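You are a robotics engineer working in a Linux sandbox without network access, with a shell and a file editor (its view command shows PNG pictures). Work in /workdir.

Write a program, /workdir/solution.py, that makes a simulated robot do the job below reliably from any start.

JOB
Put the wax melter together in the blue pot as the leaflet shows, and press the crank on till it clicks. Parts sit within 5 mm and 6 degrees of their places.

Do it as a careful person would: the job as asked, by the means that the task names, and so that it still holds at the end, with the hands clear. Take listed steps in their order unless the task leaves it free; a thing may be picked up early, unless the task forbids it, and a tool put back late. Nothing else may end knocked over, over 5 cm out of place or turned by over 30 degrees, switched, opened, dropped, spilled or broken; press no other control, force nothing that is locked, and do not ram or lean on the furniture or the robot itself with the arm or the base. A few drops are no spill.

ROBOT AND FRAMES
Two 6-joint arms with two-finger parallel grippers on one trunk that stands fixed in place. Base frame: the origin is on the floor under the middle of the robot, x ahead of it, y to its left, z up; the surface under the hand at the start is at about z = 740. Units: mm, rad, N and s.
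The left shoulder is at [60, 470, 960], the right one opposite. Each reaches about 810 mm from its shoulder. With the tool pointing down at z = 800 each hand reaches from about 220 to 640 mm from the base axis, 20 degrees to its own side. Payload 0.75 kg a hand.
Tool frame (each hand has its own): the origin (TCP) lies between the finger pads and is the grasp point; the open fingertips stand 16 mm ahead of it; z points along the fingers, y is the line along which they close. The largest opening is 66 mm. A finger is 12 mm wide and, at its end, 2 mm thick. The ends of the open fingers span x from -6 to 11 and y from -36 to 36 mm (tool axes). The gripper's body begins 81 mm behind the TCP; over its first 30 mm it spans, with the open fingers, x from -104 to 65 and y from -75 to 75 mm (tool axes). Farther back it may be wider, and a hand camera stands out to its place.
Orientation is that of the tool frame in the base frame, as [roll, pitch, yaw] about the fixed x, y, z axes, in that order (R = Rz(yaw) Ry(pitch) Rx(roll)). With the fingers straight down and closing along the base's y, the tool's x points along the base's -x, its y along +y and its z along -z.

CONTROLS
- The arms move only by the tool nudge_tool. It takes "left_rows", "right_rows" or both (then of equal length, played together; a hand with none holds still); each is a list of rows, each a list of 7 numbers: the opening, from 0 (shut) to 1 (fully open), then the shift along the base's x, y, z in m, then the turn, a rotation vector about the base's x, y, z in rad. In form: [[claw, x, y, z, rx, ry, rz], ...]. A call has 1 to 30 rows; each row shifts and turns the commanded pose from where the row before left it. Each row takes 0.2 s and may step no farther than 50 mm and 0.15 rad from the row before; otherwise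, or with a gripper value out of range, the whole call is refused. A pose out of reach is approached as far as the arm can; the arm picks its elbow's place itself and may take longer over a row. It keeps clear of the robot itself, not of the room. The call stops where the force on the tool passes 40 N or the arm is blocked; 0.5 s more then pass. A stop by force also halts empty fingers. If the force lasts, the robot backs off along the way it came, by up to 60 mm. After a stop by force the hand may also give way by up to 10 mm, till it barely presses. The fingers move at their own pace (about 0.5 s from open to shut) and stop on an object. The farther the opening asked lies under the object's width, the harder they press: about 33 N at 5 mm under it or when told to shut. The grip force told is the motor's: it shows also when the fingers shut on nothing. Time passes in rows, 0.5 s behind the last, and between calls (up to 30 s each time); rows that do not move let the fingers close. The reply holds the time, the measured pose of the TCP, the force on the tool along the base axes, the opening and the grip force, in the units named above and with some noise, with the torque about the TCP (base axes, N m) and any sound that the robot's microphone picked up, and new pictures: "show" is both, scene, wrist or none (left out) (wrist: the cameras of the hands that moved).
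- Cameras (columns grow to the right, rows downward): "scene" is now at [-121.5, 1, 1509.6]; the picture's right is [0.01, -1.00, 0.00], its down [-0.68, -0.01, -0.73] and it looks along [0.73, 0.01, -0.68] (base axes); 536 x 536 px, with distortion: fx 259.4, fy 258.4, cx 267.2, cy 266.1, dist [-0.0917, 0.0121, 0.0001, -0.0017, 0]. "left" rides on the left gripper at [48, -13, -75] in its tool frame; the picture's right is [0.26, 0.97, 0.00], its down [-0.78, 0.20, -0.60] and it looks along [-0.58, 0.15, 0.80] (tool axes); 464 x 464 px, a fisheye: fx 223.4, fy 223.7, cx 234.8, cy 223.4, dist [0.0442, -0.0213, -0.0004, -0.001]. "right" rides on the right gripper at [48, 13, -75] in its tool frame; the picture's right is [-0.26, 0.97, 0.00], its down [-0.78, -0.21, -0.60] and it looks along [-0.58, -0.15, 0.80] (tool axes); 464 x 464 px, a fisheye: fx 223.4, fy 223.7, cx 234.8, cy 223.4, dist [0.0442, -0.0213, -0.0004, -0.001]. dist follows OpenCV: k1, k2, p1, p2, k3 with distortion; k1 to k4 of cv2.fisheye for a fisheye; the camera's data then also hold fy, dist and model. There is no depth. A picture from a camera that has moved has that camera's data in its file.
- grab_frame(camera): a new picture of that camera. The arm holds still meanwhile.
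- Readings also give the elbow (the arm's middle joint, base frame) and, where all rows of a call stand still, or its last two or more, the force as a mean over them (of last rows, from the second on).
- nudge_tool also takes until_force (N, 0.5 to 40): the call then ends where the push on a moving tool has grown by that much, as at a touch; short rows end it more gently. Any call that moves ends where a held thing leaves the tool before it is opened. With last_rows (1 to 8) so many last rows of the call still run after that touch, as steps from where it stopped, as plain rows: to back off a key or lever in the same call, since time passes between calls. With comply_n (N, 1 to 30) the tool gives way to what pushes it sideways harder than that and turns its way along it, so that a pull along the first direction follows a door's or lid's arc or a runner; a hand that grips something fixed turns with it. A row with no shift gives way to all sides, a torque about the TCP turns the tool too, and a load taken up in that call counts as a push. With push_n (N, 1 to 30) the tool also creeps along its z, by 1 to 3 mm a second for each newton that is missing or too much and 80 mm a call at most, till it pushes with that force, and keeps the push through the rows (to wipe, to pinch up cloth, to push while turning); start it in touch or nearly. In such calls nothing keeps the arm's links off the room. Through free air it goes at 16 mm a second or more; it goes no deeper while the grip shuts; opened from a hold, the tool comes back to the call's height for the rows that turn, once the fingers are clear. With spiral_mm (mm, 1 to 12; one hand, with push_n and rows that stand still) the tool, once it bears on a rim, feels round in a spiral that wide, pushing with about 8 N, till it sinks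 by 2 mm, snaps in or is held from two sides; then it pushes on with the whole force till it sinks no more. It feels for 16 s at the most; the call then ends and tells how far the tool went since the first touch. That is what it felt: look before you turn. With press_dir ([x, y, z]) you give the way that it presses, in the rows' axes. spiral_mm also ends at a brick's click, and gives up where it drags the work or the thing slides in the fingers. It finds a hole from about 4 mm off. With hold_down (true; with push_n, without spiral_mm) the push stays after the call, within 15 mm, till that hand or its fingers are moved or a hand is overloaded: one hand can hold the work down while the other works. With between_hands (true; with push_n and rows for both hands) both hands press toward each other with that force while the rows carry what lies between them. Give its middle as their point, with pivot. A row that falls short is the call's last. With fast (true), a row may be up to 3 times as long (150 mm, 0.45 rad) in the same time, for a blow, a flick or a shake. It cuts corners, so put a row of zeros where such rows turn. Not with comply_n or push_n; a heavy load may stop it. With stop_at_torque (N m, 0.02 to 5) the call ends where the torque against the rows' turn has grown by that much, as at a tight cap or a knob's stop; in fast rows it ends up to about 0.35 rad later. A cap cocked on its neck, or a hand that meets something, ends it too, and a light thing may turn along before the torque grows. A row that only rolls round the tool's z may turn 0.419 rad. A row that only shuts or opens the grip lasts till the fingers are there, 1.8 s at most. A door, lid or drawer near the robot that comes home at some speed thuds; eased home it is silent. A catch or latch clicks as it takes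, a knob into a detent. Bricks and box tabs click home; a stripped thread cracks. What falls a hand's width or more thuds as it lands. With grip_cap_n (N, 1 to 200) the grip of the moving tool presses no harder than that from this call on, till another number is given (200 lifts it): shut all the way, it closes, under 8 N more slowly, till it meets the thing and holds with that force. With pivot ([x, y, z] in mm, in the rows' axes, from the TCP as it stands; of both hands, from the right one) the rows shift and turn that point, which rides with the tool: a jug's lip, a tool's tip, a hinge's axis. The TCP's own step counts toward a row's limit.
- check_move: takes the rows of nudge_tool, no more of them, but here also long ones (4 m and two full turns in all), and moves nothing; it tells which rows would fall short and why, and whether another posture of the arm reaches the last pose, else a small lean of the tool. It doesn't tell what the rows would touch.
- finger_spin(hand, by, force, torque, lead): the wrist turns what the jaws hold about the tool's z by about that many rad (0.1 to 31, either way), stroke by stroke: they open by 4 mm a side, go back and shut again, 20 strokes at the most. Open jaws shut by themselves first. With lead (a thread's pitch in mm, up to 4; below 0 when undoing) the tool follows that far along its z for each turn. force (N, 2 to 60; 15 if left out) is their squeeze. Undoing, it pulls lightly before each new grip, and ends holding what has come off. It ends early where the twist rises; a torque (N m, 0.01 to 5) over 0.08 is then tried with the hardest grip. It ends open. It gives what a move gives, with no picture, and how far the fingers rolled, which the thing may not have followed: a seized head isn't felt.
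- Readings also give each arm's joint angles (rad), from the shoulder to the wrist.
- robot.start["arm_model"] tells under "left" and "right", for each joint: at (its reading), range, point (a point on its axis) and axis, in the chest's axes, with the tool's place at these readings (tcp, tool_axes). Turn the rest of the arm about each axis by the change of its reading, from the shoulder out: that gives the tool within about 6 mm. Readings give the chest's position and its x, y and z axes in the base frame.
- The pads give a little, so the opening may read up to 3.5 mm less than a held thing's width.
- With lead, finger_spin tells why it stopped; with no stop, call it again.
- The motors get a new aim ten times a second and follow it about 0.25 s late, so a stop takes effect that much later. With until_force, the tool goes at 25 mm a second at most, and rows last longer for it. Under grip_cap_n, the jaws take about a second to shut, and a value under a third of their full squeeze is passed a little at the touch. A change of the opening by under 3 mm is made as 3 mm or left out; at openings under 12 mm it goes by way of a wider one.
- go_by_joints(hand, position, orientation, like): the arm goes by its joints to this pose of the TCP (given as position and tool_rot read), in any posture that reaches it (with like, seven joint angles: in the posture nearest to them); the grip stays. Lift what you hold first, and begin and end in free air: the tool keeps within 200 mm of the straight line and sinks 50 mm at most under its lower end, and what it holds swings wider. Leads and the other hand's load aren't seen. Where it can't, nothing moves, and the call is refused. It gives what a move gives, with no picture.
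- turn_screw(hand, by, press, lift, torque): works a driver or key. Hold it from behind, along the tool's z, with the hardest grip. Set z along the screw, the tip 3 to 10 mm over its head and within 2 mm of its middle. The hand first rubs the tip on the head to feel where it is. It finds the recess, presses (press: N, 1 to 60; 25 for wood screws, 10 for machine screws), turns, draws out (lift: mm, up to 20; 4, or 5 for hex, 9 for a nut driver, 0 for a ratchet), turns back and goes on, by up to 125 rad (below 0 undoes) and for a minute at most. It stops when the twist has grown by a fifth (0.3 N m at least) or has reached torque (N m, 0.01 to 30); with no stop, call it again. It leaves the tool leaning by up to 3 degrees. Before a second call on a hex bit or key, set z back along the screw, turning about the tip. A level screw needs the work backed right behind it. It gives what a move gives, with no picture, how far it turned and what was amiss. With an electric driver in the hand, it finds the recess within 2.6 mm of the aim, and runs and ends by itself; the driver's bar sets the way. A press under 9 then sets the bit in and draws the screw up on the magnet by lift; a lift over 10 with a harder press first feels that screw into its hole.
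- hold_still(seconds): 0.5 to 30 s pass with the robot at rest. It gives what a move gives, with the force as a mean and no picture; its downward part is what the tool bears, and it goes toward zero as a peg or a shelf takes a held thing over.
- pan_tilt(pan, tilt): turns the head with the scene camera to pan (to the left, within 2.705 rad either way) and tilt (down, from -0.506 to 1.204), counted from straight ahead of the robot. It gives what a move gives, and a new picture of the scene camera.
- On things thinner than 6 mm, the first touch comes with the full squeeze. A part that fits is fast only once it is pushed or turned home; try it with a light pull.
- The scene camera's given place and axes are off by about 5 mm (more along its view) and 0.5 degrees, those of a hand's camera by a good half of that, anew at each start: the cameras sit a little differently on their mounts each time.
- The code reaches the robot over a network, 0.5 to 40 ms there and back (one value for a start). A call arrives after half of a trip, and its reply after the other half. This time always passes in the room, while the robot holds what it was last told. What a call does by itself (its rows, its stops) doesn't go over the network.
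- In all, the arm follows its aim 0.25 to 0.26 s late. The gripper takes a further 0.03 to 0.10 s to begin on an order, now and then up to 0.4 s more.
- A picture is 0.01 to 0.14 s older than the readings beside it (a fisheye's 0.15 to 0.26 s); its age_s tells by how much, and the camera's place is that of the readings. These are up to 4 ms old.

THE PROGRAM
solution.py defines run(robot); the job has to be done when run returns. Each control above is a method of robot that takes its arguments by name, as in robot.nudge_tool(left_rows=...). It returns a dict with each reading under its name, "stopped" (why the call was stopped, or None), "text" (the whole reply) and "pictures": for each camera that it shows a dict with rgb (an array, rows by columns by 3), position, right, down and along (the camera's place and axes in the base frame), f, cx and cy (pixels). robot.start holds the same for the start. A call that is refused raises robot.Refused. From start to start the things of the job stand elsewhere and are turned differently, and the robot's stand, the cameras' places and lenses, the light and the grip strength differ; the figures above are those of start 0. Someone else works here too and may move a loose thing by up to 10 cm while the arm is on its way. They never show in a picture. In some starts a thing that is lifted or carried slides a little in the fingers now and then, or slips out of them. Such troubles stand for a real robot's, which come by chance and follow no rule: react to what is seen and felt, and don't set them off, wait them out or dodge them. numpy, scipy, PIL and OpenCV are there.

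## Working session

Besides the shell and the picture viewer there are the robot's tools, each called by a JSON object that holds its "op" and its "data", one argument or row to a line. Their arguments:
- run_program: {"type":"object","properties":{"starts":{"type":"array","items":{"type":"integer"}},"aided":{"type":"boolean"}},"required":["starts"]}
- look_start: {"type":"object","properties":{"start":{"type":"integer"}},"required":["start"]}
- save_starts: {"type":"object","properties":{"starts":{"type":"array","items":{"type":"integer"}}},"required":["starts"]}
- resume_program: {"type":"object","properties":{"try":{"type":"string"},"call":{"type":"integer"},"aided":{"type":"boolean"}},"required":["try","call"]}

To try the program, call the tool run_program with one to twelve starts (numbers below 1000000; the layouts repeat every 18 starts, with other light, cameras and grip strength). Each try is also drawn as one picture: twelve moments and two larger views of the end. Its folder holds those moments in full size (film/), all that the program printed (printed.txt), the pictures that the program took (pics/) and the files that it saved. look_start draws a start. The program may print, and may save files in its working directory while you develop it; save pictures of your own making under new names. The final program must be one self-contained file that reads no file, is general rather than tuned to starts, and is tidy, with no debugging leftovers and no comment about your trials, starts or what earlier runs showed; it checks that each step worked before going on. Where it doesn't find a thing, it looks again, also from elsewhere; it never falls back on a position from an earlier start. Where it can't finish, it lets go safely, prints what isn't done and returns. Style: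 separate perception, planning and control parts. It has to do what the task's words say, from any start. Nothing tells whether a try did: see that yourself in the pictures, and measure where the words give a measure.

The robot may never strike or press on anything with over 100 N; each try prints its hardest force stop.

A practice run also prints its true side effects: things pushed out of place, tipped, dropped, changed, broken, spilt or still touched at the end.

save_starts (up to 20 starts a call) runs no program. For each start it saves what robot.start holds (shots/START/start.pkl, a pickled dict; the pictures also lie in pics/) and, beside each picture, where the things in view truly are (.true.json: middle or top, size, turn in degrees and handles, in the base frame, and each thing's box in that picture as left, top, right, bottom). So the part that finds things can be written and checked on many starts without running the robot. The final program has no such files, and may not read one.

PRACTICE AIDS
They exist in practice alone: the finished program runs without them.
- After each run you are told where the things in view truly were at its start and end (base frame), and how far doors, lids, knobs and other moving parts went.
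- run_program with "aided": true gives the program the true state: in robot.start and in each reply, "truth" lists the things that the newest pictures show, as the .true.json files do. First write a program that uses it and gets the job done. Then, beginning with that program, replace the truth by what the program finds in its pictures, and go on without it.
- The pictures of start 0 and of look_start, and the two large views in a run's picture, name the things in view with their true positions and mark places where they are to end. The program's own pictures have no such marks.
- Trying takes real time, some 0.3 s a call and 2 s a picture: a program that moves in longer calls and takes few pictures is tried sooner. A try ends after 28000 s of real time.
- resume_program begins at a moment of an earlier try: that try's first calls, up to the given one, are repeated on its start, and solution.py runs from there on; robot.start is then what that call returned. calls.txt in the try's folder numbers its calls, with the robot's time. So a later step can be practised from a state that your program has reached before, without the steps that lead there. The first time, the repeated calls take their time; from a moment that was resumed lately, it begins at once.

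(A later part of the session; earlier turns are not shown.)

```bash
cd /workdir && cat src/d_vision.py dev/eng.py dev/g1.py dev/vz.py
```

```text
# =============================================================================
# Perception
# =============================================================================


class Unknown:
    """Numbers that a fit may change, each expected within its spread of zero."""

    def __init__(self, spread):
        self.spread = np.array(spread, float)
        self.value = np.zeros(len(self.spread))


def loose(mm, degrees):
    """An unknown shift and turn, with one spread for all axes or one for each."""
    return Unknown(np.concatenate([np.broadcast_to(mm, 3), np.broadcast_to(degrees, 3) * DEG]))


class ArmErrors:
    """How an arm's tool and camera truly lie, given what its motors read."""

    def __init__(self, hand):
        self.hand = hand
        self.joints = Unknown(np.array([0.3, 0.3, 0.5, 3, 3, 3]) * DEG)
        self.flange = loose(4.0, 0.5)
        self.mount = loose(3.0, 0.4)

    def unknowns(self):
        return [self.joints, self.flange, self.mount]

    def tool(self, q):
        return forward_kinematics(self.hand, q + self.joints.value) @ motion(self.flange.value)

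    def angles(self, pose):
        q = inverse_kinematics(self.hand, pose @ inverse(motion(self.flange.value)))
        return None if q is None else q - self.joints.value


class Thing:
    """A shape with a pose: in the base frame, or in the tool frame of its holder."""

    def __init__(self, name, pose, solids=None):
        self.name = name
        self.solids = solids or SHAPES[name]
        points = np.vstack([c for s in self.solids for c in s.edges(np.array([999.0, 0, 0]))])
        self.middle = (points[:, :3].min(axis=0) + points[:, :3].max(axis=0)) / 2
        self.radius = length(points[:, :3] - self.middle).max() + 3
        self.put(pose)

    def put(self, pose, play=None, holder=None, pivot=None):
        """Take it to lie at pose, give or take play, which turns about pivot."""
        self.holder = holder
        self.play = play or loose((8, 8, 0.2), (0.1, 0.1, 10))
        self.anchor = shift(*(pose[:3, 3] if pivot is None else pivot))
        self.rest = inverse(self.anchor) @ pose

    @property
    def pose(self):
        return self.anchor @ motion(self.play.value) @ self.rest

    @property
    def position(self):
        return self.pose[:3, 3]


class View:
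    """One picture, with the means to tell where a point shows in it."""

    def __init__(self, picture, errors=None, tool=None, opening=0.0):
        self.lens = picture
        self.errors = errors
        self.hand = errors.hand if errors else None
        self.image = cv2.GaussianBlur((picture["rgb"].astype(np.float32) / 255) ** 0.7, (0, 0), 0.6)
        axes = np.column_stack([picture["right"], picture["down"], picture["along"]])
        self.mount = pose_of(picture["position"], Rotation.from_matrix(axes).as_matrix())
        self.fingers = []
        if errors:
            self.q = inverse_kinematics(self.hand, tool)
            self.mount = inverse(tool) @ self.mount
            self.wobble = loose(0.4, 0.15)
            self.fingers = [finger_thing(self.hand, side, opening) for side in (-1, 1)]
        else:
            self.wobble = loose(6.0, 0.6)

    @property
    def tool(self):
        return self.errors.tool(self.q) @ motion(self.wobble.value)

    def camera(self, holder=None):
        """The camera's pose in the base frame, or in its tool's if holder is given."""
        if not self.errors:
            return self.mount @ motion(self.wobble.value)
        mount = self.mount @ motion(self.errors.mount.value)
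        return mount if holder else self.tool @ mount

    def seen_pose(self, thing):
        return inverse(self.camera(thing.holder)) @ thing.pose

    def pixels(self, points):
        """Where points, given in the camera's frame, show in the picture."""
        x, y, z = np.moveaxis(points, -1, 0)
        k = self.lens["dist"]
        if self.lens["model"] == "fisheye":
            r = np.hypot(x, y) + 1e-9
            angle = np.minimum(np.arctan2(r, z), 1.5)
            a2 = angle * angle
            gain = angle * (1 + a2 * (k[0] + a2 * (k[1] + a2 * (k[2] + a2 * k[3])))) / r
            u, v = x * gain, y * gain
        else:
            x, y = x / np.maximum(z, 1), y / np.maximum(z, 1)
            r2 = x * x + y * y
            gain = 1 + r2 * (k[0] + r2 * (k[1] + r2 * k[4]))
            u = x * gain + 2 * k[2] * x * y + k[3] * (r2 + 2 * x * x)
            v = y * gain + k[2] * (r2 + 2 * y * y) + 2 * k[3] * x * y
        return np.stack([self.lens["f"] * u + self.lens["cx"],
                         self.lens["fy"] * v + self.lens["cy"]], axis=-1)

    def in_frame(self, pixels, margin=5):
        rows, columns = self.image.shape[:2]
        u, v = np.moveaxis(pixels, -1, 0)
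        inside = (u > margin) & (v > margin) & (u < columns - margin) & (v < rows - margin)
        if self.lens["model"] == "fisheye":
            inside &= np.hypot(u - self.lens["cx"], v - self.lens["cy"]) < 1.05 * self.lens["f"]
        return inside

    def colours(self, pixels):
        pixels = pixels.astype(np.float32)
        return cv2.remap(self.image, pixels[..., 0], pixels[..., 1], cv2.INTER_LINEAR,
                         borderMode=cv2.BORDER_REPLICATE)

    def hidden(self, points, things):
        """Which points, given in the camera's frame, lie behind things or fingers."""
        rays = unit(points)
        ends = points - 1.2 * rays
        hidden = np.zeros(len(points), bool)
        for thing in self.fingers + [t for t in things if t.holder in (None, self.hand)]:
            pose = self.seen_pose(thing)
            near = ~hidden & (length(np.cross(rays, apply(pose, thing.middle))) < thing.radius)
            if near.any():
                back = inverse(pose)
                local = apply(back, ends[near])
                hidden[near] = np.any([s.cuts(back[:3, 3], local) for s in thing.solids], axis=0)
        return hidden


def finger_thing(hand, side, opening):
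    blade = Convex(FINGER * (1, side, 1), [(0, 1), (1, 4), (2, 5)])
    root = Convex([(x, side * y, z) for x in (-20, 30) for y in (1, 45) for z in (-85, -32)], [])
    thing = Thing("finger", np.eye(4), [blade, root])
    thing.radius = 120.0
    thing.put(shift(y=side * opening / 2), holder=hand)
    return thing


def coolness(colours):
    """Above zero for blue and teal, below for wood."""
    return (colours[..., 2] - colours[..., 0]) / (colours[..., 2] + colours[..., 0] + 0.1)


class Outline:
    """The edges of one thing that one view should show, and where it does show them."""

    STEP = 0.5

    def __init__(self, view, thing, others):
        self.view, self.thing = view, thing
        pose = view.seen_pose(thing)
        curves = [c for solid in thing.solids for c in solid.edges(inverse(pose)[:3, 3])]
        rows = np.vstack(curves)
        curve = np.repeat(np.arange(len(curves)), [len(c) for c in curves])
        points = apply(pose, rows[:, :3])
        pixels = view.pixels(points)
        along = view.pixels(apply(pose, rows[:, :3] + 0.1 * rows[:, 3:])) - pixels
        keep = view.in_frame(pixels)
        if thing not in view.fingers:
            keep[keep] = ~view.hidden(points[keep], {thing, *others})
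        self.points, self.pixels, self.curve = rows[keep, :3], pixels[keep], curve[keep]
        self.along = unit(along[keep])
        self.across = self.along[:, ::-1] * (-1, 1)
        self.weight = np.minimum(length(along[keep]) * 10 * EDGE_SPACING / 3, 1)

    def __len__(self):
        return len(self.points)

    def profiles(self, reach):
        """Offsets across the edges, and the colours found there."""
        offsets = np.arange(-reach - 1.5, reach + 1.51, self.STEP)
        line = self.pixels[:, None] + offsets[:, None] * self.across[:, None]
        colours = sum(self.view.colours(line + s * self.along[:, None]) for s in (-1, 0, 1)) / 3
        return offsets[2:-2], colours

    def match(self, reach, by_tint=False):
        """Seek each edge within reach pixels; by_tint seeks a step from teal to wood."""
        offsets, colours = self.profiles(reach)
        if by_tint:
            cool = np.clip(coolness(colours), -0.03, 0.15)
            slope = cool[:, :-4] - cool[:, 4:]
        else:
            slope = length(colours[:, 3:-1] - colours[:, 1:-3])
        peak = (slope[:, 1:-1] >= slope[:, :-2]) & (slope[:, 1:-1] > slope[:, 2:])
        nearness = np.exp(-0.5 * (offsets[1:-1] / (0.6 * reach)) ** 2)
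        best = 1 + (peak * slope[:, 1:-1] * nearness).argmax(axis=1)
        rows = np.arange(len(self))
        before, top, after = (slope[rows, best + k] for k in (-1, 0, 1))
        fraction = 0.5 * (before - after) / np.minimum(before - 2 * top + after, -1e-9)
        offset = offsets[best] + self.STEP * np.clip(fraction, -0.5, 0.5)
        self.found = self.pixels + offset[:, None] * self.across
        self.contrast = peak[rows, best - 1] * np.clip((top - 0.008) / 0.025, 0, 1)
        self.trust = self.weight * self.contrast * np.where(self.crowded(), 0.2, 1)

    def crowded(self):
        """Which edges run so near to another one that the two blur together."""
        i, j = cKDTree(self.pixels).query_pairs(5.0, output_type="ndarray").T
        gap = abs(((self.pixels[i] - self.pixels[j]) * self.across[i]).sum(axis=1))
        parallel = abs((self.across[i] * self.across[j]).sum(axis=1)) > 0.9
        close = parallel & (self.curve[i] != self.curve[j]) & (gap > 0.6) & (gap < 3.0)
        return np.isin(np.arange(len(self)), np.concatenate([i[close], j[close]]))

    def misses(self, pose=None):
        """How many pixels each edge of the shape lies from the one that was found."""
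        pose = self.view.seen_pose(self.thing) if pose is None else pose
        return ((self.view.pixels(apply(pose, self.points)) - self.found) * self.across).sum(axis=1)

    def unknowns(self):
        errors = self.view.errors
        if self.thing.holder:
            return [self.thing.play, errors.mount]
        return [self.thing.play, self.view.wobble] + (errors.unknowns() if errors else [])


def outlines_of(views, things, others):
    every = (Outline(view, thing, others) for view in views for thing in things
             if thing.holder in (None, view.hand))
    return [outline for outline in every if len(outline) > 3]


def adjust(outlines, unknowns, tolerance):
    """One robust Gauss-Newton step that lays the outlines on their matches."""
    ends = np.cumsum([len(u.value) for u in unknowns])
    columns = {u: np.arange(end - len(u.value), end) for u, end in zip(unknowns, ends)}
    spread = np.concatenate([u.spread for u in unknowns])
    now = np.concatenate([u.value for u in unknowns]) / spread
    blocks = []
    for outline in outlines:
        free = [u for u in outline.unknowns() if u in columns]
        miss, slopes = outline.misses(), []
        for unknown in free:
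            for k, size in enumerate(unknown.spread):
                unknown.value[k] += 1e-3 * size
                slopes.append((outline.misses() - miss) / 1e-3)
                unknown.value[k] -= 1e-3 * size
        if free:
            index = np.concatenate([columns[u] for u in free])
            blocks.append((index, np.array(slopes).T, miss, outline.trust))
    step = np.zeros(len(now))
    for _ in range(4):
        matrix, vector = np.eye(len(now)), now.copy()
        for index, slopes, miss, trust in blocks:
            left = (miss + slopes @ step[index]) / tolerance
            weighted = slopes.T * (trust / (1 + left ** 2) ** 1.5 / tolerance ** 2)
            matrix[np.ix_(index, index)] += weighted @ slopes
            vector[index] += weighted @ miss
        step = -np.linalg.solve(matrix, vector)
    for unknown, index in columns.items():
        unknown.value += step[index] * unknown.spread


def fit(views, things, unknowns, others=(), reaches=(6, 4, 3, 2, 2), by_tint=False, fingers=False):
    """Change the unknowns till the things' edges lie on those in the views."""
    for reach in reaches:
        outlines = outlines_of(views, things, [*things, *others])
        if fingers:
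            outlines += [o for view in views for o in outlines_of([view], view.fingers, [])]
        for outline in outlines:
            outline.match(reach, by_tint)
        adjust(outlines, unknowns, max(0.35 * reach, 0.7))


def agreement(views, thing, others=()):
    """The share of a thing's edges that the views show where they should be."""
    good, total = 0.0, 8.0
    for outline in outlines_of(views, [thing], others):
        outline.match(4)
        good += (outline.weight * outline.contrast * np.exp(-0.5 * (outline.misses() / 1.2) ** 2)).sum()
        total += outline.weight.sum()
    return good / total


import glob,pickle,sys,time,os
for f in sorted(glob.glob('/workdir/src/[a-y]_*.py')): exec(compile(open(f).read(),f,'exec'))
from vz import load,mont,lab,gam
np.set_printoptions(precision=2,suppress=True,linewidth=200)
NAMES={'water pot':'pot','trivet':'trivet','wax pot':'wax pot','stirrer':'stirrer','melter lid':'lid','wax strainer':'strainer','stopper':'stopper','dial thermometer':'thermometer','crank':'crank','stirrer block':'block','lid tray':'tray','pot tray':'tray'}
def true_pose(t,side=1):
    n=NAMES[t['name']]; c=t['centre']; y=(t['yaw']+90)*DEG
    if n=='crank':
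        if t['tilt']>45: return shift(*c)@turn_z(y)@turn_x(side*88*DEG)@shift(26,0,-18)
        return shift(*c)@turn_z(y)@shift(26,0,-18)
    return shift(c[0],c[1],t['foot_top_z'][0])@turn_z(y)@shift({'pot':-11,'lid':-19}.get(n,0))
def true_things(truth): return {t['name']:Thing(NAMES[t['name']],true_pose(t)) for t in truth if t['name'] in NAMES}
def read_tool(o,h): return pose_of(o[h+'_position'],Rotation.from_euler('xyz',o[h+'_tool_rot']).as_matrix())
def mkview(o,h,E,pic=None):
    if h=='scene': return View(o['pictures'][h])
    return View((pic or o)['pictures'][h],E[h],read_tool(o,h),o[h+'_gripper_width'])
def draw(view,things,zoom=2,focus=None,size=None,fingers=False,others=()):
    ol=outlines_of([view],things,[*things,*others])+(outlines_of([view],view.fingers,[]) if fingers else [])
    im=gam(view.lens['rgb'][...,::-1]); x0=y0=0; n=im.shape[0]
    if focus is not None:
        P=np.vstack([o.pixels for o in ol if o.thing is focus] or [np.array([[0,0],[n,n]])]); c=(P.min(0)+P.max(0))/2; n=(P.max(0)-P.min(0)).max()+14; x0,y0=c-n/2
    if size: zoom=size/n
    N=size or int(n*zoom)
    im=cv2.warpAffine(im,np.array([[zoom,0,-x0*zoom],[0,zoom,-y0*zoom]],float),(N,N),flags=cv2.INTER_CUBIC)
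    for o in ol:
        for p in (o.pixels-(x0,y0))*zoom: cv2.circle(im,(int(p[0]*16),int(p[1]*16)),14,(255,0,255),-1,cv2.LINE_AA,4)
    return im
from eng import *
def setup(st):
    E={h:ArmErrors(h) for h in SIDE}
    L=load(4,st); T=true_things(L[0]['truth'])
    V=[mkview(o['read'],o['cam'],E,o) for o in L[1:]]
    for v,o in zip(V,L[1:]): v.tag=o['tag']
    return E,T,V
def state(E,T,V): return [u for e in E.values() for u in e.unknowns()]+[t.play for t in T.values()]+[v.wobble for v in V]
if __name__=='__main__':
    st=int(sys.argv[1]); E,T,V=setup(st); h=V[0].hand
    tr=[T['lid tray'],T['pot tray']]; t0=time.time()
    fit(V[::2],tr,E[h].unknowns(),list(T.values()),(30,20,10,6,4),by_tint=True)
    print(time.time()-t0,E[h].joints.value/DEG,E[h].flange.value,E[h].mount.value)
    th=[t for n,t in T.items() if n!='crank']
    fit(V[::2],th,E[h].unknowns()+[t.play for t in th],(),(4,3,2))
    print(time.time()-t0,E[h].joints.value/DEG,E[h].flange.value,E[h].mount.value)
    pickle.dump([u.value for u in state(E,T,V)],open(f'st{st}.pkl','wb'))
    cv2.imwrite(f'../m{st}.png',mont([draw(V[i-1],list(T.values()),size=640,focus=T[V[i-1].tag]) for i in {3:(3,12,26,39,55,58),10:(1,19,29,25,36,41)}[st]],3))
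import numpy as np, cv2, pickle, glob
np.set_printoptions(precision=2,suppress=True,linewidth=200)
def camR(c): return np.array([c['right'],c['down'],c['along']]).T
def projc(c,Q):
    Q=np.asarray(Q,float)
    k=c['dist']
    if c['model']=='fisheye':
        r=np.hypot(Q[...,0],Q[...,1])+1e-12; t=np.arctan2(r,Q[...,2]); t2=t*t
        s=t*(1+t2*(k[0]+t2*(k[1]+t2*(k[2]+t2*k[3]))))/r
        x,y=Q[...,0]*s,Q[...,1]*s
    else:
        a,b=Q[...,0]/Q[...,2],Q[...,1]/Q[...,2]; r2=a*a+b*b; s=1+r2*(k[0]+r2*(k[1]+r2*k[4]))
        x=a*s+2*k[2]*a*b+k[3]*(r2+2*a*a); y=b*s+k[2]*(r2+2*b*b)+2*k[3]*a*b
    return np.stack([c['f']*x+c['cx'],c['fy']*y+c['cy']],-1)
def proj(c,P): return projc(c,(np.asarray(P,float)-c['position'])@camR(c))
def plane(c,o,ex,ey,w,h,s):
    u,v=np.meshgrid((np.arange(w)-w/2)/s,(np.arange(h)-h/2)/s)
    P=np.array(o)+u[...,None]*np.array(ex)+v[...,None]*np.array(ey)
    m=proj(c,P).astype(np.float32)
    return cv2.remap(np.ascontiguousarray(c['rgb'][...,::-1]),m[...,0],m[...,1],cv2.INTER_CUBIC)
def look(c,o,half,n=500):
    d=np.array(o)-c['position']; d/=np.linalg.norm(d)
    ex=np.cross(d,[0,0,1]); ex/=np.linalg.norm(ex); ey=np.cross(d,ex)
    return plane(c,o,ex,ey,n,n,n/2/half)
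def mont(ims,nc):
    ims=list(ims)
    while len(ims)%nc: ims.append(np.zeros_like(ims[0]))
    return np.vstack([np.hstack(ims[i:i+nc]) for i in range(0,len(ims),nc)])
def load(n,s='*'): return pickle.load(open(glob.glob(f'/workdir/runs/{n:03d}_start{s}/log.pkl')[0],'rb'))
def gam(im,g=0.7): return (255*(im/255.)**g).astype(np.uint8)
def lab(im,t):
    im=np.ascontiguousarray(im); cv2.putText(im,str(t),(4,16),0,0.5,(0,255,255),1,cv2.LINE_AA); return im
```

```bash
cd /workdir && cat dev/base0.py dev/e4.py; cat shots/3/pics/000_scene.true.json | head -c 3500; ls runs runs/006_start3
```

```text
import numpy as np, cv2, pickle, time
from scipy.spatial.transform import Rotation as Rot
DOWN=np.diag([-1.,1,-1])
def rv(v): return Rot.from_rotvec(v).as_matrix()
def Rx(d): return rv([np.radians(d),0,0])
def Ry(d): return rv([0,np.radians(d),0])
def Rz(d): return rv([0,0,np.radians(d)])
np.set_printoptions(precision=1,suppress=True,linewidth=200)
LOG=[]; VERB=False
class Arm:
    def __init__(s,robot,h):
        s.r=robot; s.h=h; s.take(robot.start); s.cp=s.p.copy(); s.cR=s.R.copy(); s.claw=1.0
    def take(s,o):
        s.o=o
        s.p=np.array(o[s.h+'_position']); s.R=Rot.from_euler('xyz',o[s.h+'_tool_rot']).as_matrix()
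    def rows(s,p,R,step=30,rstep=0.12):
        d=np.array(p,float)-s.cp; w=Rot.from_matrix(R@s.cR.T).as_rotvec()
        n=int(max(1,np.ceil(np.linalg.norm(d)/step),np.ceil(np.linalg.norm(w)/rstep)))
        return [[s.claw,*(d/n/1000),*(w/n)]]*n
    def move(s,p,R=None,step=30,rstep=0.12,**k):
        R=s.cR if R is None else R
        rows=s.rows(p,R,step,rstep)
        rows=[[float(x) for x in r] for r in rows]
        for i in range(0,len(rows),30):
            o=s.r.nudge_tool(**{s.h+'_rows':rows[i:i+30]},**k)
            s.take(o)
            if o['stopped']: print('STOP',o['stopped']); break
        s.cp=np.array(p,float); s.cR=R
        if VERB: print(s.h,'cmd',s.cp,'err',s.p-s.cp,np.degrees(Rot.from_matrix(s.R@s.cR.T).as_rotvec()),'F',o[s.h+'_ft_force'],'q',o[s.h+'_joint angles'],'t',o['clock'])
        return o
    def grip(s,c,**k):
        s.claw=c
        o=s.r.nudge_tool(**{s.h+'_rows':[[c,0,0,0,0,0,0]]*2},**k); s.take(o)
        print('grip',c,o[s.h+'_gripper_width'],o[s.h+'_gripper_force'])
        return o
def snap(robot,cam,tag=''):
    o=robot.grab_frame(camera=cam)
    LOG.append(dict(o,tag=tag,cam=cam))
    return o
def dump():
    pickle.dump(LOG,open('log.pkl','wb'))
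SH={'left':np.array([60.,470,960]),'right':np.array([60.,-470,960])}
SG={'left':-1.,'right':1.}
def rz(a): return rv([0,0,a])
def ry(a): return rv([0,a,0])
def fk(h,q):
    q=list(q)
    if len(q)==7: q=q[:2]+q[3:]
    s=SG[h]
    R=rz(s*q[0])@ry(q[1]); p=SH[h]+R@[59.5,0,300]
    R=R@ry(q[2]); p=p+R@[0,0,300]
    R=R@rz(s*q[3])@ry(q[4])@rz(s*q[5])
    return p+R@[0,0,199.75],R
def ik(h,p,R):
    s=SG[h]; w=np.array(p)-199.75*R[:,2]-SH[h]
    a=np.arctan2(w[1],w[0]); r=np.hypot(w[0],w[1]); d=np.linalg.norm(w)
    l1=np.hypot(59.5,300); b=np.arctan2(59.5,300)
    c=(d*d-l1*l1-9e4)/(2*l1*300)
    if abs(c)>1: return None
    e=np.arccos(c)
    sh=np.arctan2(r,w[2])-np.arctan2(300*np.sin(e),l1+300*np.cos(e))
    q1=sh-b; q2=e+b
    M=(rz(a)@ry(q1+q2)).T@R
    x=Rot.from_matrix(M).as_euler('ZYZ')
    return np.array([s*a,q1,q2,s*x[0],x[1],s*x[2]])
def az(h,p): return np.degrees(np.arctan2(p[1]-SH[h][1],p[0]-SH[h][0]))
def ori(head,lean=0,roll=0): return Rz(head)@Ry(-lean)@DOWN@Rz(roll)
def hand_points():
    P=[]
    for t in np.linspace(0,1,10):
        for sy in(-1,1):
            for x in(-6-14*t,11+9*t):
                for y in (33,34+20*t,36+39*t): P.append([x,sy*y,16-97*t])
    for x in np.linspace(-104,65,9):
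        for y in np.linspace(-75,75,9):
            if abs(x)<45 or abs(y)<40:
                for z in (-81,-111): P.append([x,y,z])
    for y in (-28,0,28): P+= [[35,y,-58],[65,y,-65]]
    for z in (-140,-170,-200):
        for x in (-40,40):
            for y in (-40,40): P.append([x,y,z])
    return np.array(P)
HP=hand_points()
def clear(p,R,truth):
    P=np.array(p)+HP@R.T; m=P[:,2].min()-753
    for t in truth:
        if 'tray' in t['name']: continue
        Q=(P-t['centre'])@Rz(t['yaw']); s=np.array(t['size'])/2
        if t['name']=='crank': s=np.array([40,40,20])
        d=np.linalg.norm(np.maximum(np.abs(Q)-s,0),axis=1).min(); m=min(m,d)
    return m
def okq(q): return q is not None and q[2]>0.45 and -1.8<q[4]<2.15 and abs(q[5])<3.0 and q[1]<1.2 and abs(q[3])<1.6
def orbit(robot,A,T,truth,views,tag,zs=960):
    for hd,lean,up in views:
        R=ori(az(A.h,T)+hd,lean)
        view=R@np.array([-0.58,0.15*-SG[A.h],0.8])
        for d in range(up,200,5):
            p=np.array(T)-view*d
            if clear(p,R,truth)>18: break
        else: continue
        p1=np.array([p[0],p[1],max(zs,p[2])])
        if not(okq(ik(A.h,p,R)) and okq(ik(A.h,p1,R))): continue
        if min(clear(p+(p1-p)*t,R,truth) for t in np.linspace(0,1,10))<15: continue
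        A.move([A.cp[0],A.cp[1],max(zs,A.cp[2])],step=45)
        q0=ik(A.h,A.cp,A.cR); q1=ik(A.h,p1,R)
        n=int(np.abs(q1-q0).max()/1.2)+1
        for i in range(1,n+1): A.move(*fk(A.h,q0+(q1-q0)*i/n),step=45,rstep=0.145)
        A.move(p,R)
        o=robot.hold_still(seconds=0.5)
        snap(robot,A.h,tag); LOG[-1]['read']=o; LOG[-1]['cmd']=(A.cp,A.cR)
    A.move([A.cp[0],A.cp[1],max(zs,A.cp[2])],step=45)
def both(robot,arms,goals,show='none',still=2):
    paths=[]
    for A,(p,R) in zip(arms,goals): paths.append((ik(A.h,A.cp,A.cR),ik(A.h,p,R)))
    n=1
    while True:
        rows={}; ok=True
        for A,(q0,q1) in zip(arms,paths):
            P=[fk(A.h,q0+(q1-q0)*i/n) for i in range(n+1)]
            r=np.array([[A.claw,*((b[0]-a[0])/1000),*Rot.from_matrix(b[1]@a[1].T).as_rotvec()] for a,b in zip(P,P[1:])]+[[A.claw,0,0,0,0,0,0]]*still)
            ok&=np.linalg.norm(r[:,1:4],axis=1).max()<0.045 and np.linalg.norm(r[:,4:],axis=1).max()<0.145
            rows[A.h+'_rows']=r.tolist()
        if ok: break
        n+=1
    for i in range(0,n+still,30):
        o=robot.nudge_tool(**{k:v[i:i+30] for k,v in rows.items()},show=show if i+30>=n+still else 'none')
        if o['stopped']: print('STOP',o['stopped'])
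    for A,(p,R) in zip(arms,goals):
        A.take(o); A.cp=np.array(p,float); A.cR=R
        if np.linalg.norm(A.p-A.cp)>30: print('off',A.h,A.p-A.cp,o['text'][:300])
    return o
def aim(h,T,hd,lean,z):
    T=np.array(T,float)
    for k in range(30):
        R=ori(az(h,T)+hd*SG[h],lean); v=R@np.array([-0.55,0.15*-SG[h],0.82])
        p=T+v*(z-T[2])/v[2]
        if okq(ik(h,p,R)): return p,R
        T[:2]+=(SH[h][:2]-T[:2])*0.03
def run(robot):
    L=Arm(robot,'left'); R=Arm(robot,'right'); AA=[L,R]
    truth=robot.start['truth']; T={t['name']:np.array(t['centre']) for t in truth}
    both(robot,AA,[([330,470,1080],DOWN),([330,-470,1080],DOWN)])
    o=robot.pan_tilt(pan=0,tilt=0.92); LOG.append(dict(o,tag='scene'))
    for hd,lean,z,dx in ((0,-15,1020,0),(0,-30,950,-40),(70,-25,960,0),(140,-30,970,40),(80,0,940,0),(0,15,940,90),(-80,0,940,0),(-140,-30,970,-40),(-70,-25,960,40)):
        o=both(robot,AA,[aim(A.h,T[n]+[dx,0,0],hd,lean,z) for A,n in zip(AA,('pot tray','lid tray'))],'wrist')
        LOG.append(dict(o,tag='cal'))
    for A in AA:
        home=(A.cp,A.cR)
        for hd,lean,z in ((-60,-10,950),(0,0,940),(60,-10,950)):
            o=both(robot,[A],[aim(A.h,T['water pot'],hd,lean,z)],'wrist'); LOG.append(dict(o,tag='pot'))
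        both(robot,[A],[([400,-SG[A.h]*470,1000],ori(0,25))])
    if T['water pot'][0] in (478,495,554,435):
      for c in (1,0.75,0.5,0.25,0):
        o=robot.nudge_tool(left_rows=[[c,0,0,0,0,0,0]]*4,right_rows=[[c,0,0,0,0,0,0]]*4,show='wrist'); LOG.append(dict(o,tag='finger'))
    dump()
{"time_s": 0.0, "things": [{"name": "water pot", "centre": [478.0, -15.0, 807.0], "size": [219.0, 172.0, 135.0], "yaw": 67.0, "tilt": 0, "foot_top_z": [740.0, 875.0], "box": [222, 199, 286, 247]}, {"name": "trivet", "centre": [370.0, 259.0, 751.0], "size": [138.0, 138.0, 15.0], "yaw": -96.0, "tilt": 0, "foot_top_z": [744.0, 759.0], "box": [151, 243, 195, 280]}, {"name": "wax pot", "centre": [513.0, 309.0, 791.0], "size": [141.0, 141.0, 95.0], "yaw": -96.0, "tilt": 0, "foot_top_z": [744.0, 839.0], "box": [137, 199, 181, 243]}, {"name": "stirrer", "centre": [343.0, -265.0, 820.0], "size": [94.0, 8.0, 142.0], "yaw": -93.0, "tilt": 0, "foot_top_z": [749.0, 891.0], "box": [318, 229, 346, 255]}, {"name": "melter lid", "centre": [481.0, -282.0, 766.0], "size": [128.0, 166.0, 45.0], "yaw": -93.0, "tilt": 0, "foot_top_z": [744.0, 789.0], "box": [310, 208, 345, 244]}, {"name": "wax strainer", "centre": [488.0, 199.0, 760.0], "size": [40.0, 40.0, 32.0], "yaw": 138.0, "tilt": 0, "foot_top_z": [744.0, 776.0], "box": [186, 223, 198, 236]}, {"name": "stopper", "centre": [366.0, 370.0, 755.0], "size": [34.0, 34.0, 22.0], "yaw": -96.0, "tilt": 0, "foot_top_z": [744.0, 766.0], "box": [135, 259, 145, 268]}, {"name": "dial thermometer", "centre": [339.0, -356.0, 784.0], "size": [30.0, 30.0, 71.0], "yaw": -93.0, "tilt": 1, "foot_top_z": [748.0, 820.0], "box": [357, 240, 367, 254]}, {"name": "crank", "centre": [465.0, -377.0, 753.0], "size": [20.0, 72.0, 36.0], "yaw": -130.0, "tilt": 88, "foot_top_z": [741.0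, 766.0], "box": [348, 218, 362, 236]}, {"name": "pot tray", "centre": [442.0, 280.0, 746.0], "size": [250.0, 300.0, 13.0], "yaw": -96.0, "tilt": 0, "foot_top_z": [740.0, 753.0], "box": [124, 212, 210, 283]}, {"name": "stirrer block", "centre": [342.0, -295.0, 760.0], "size": [170.0, 55.0, 32.0], "yaw": -93.0, "tilt": 0, "foot_top_z": [744.0, 776.0], "box": [313, 246, 367, 265]}, {"name": "lid tray", "centre": [436.0, -315.0, 746.0], "size": [250.0, 300.0, 13.0], "yaw": -93.0, "tilt": 0, "foot_top_z": [740.0, 753.0], "box": [300, 203, 381, 272]}]}runs:
002_start7
003_start7
004_start10
004_start3
005_start12
005_start3
006_start0
006_start1
006_start10
006_start11
006_start12
006_start15
006_start16
006_start2
006_start3
006_start5
006_start8
006_start9

runs/006_start3:
calls.txt
film
film.png
log.pkl
pics
printed.txt
solution.py
```

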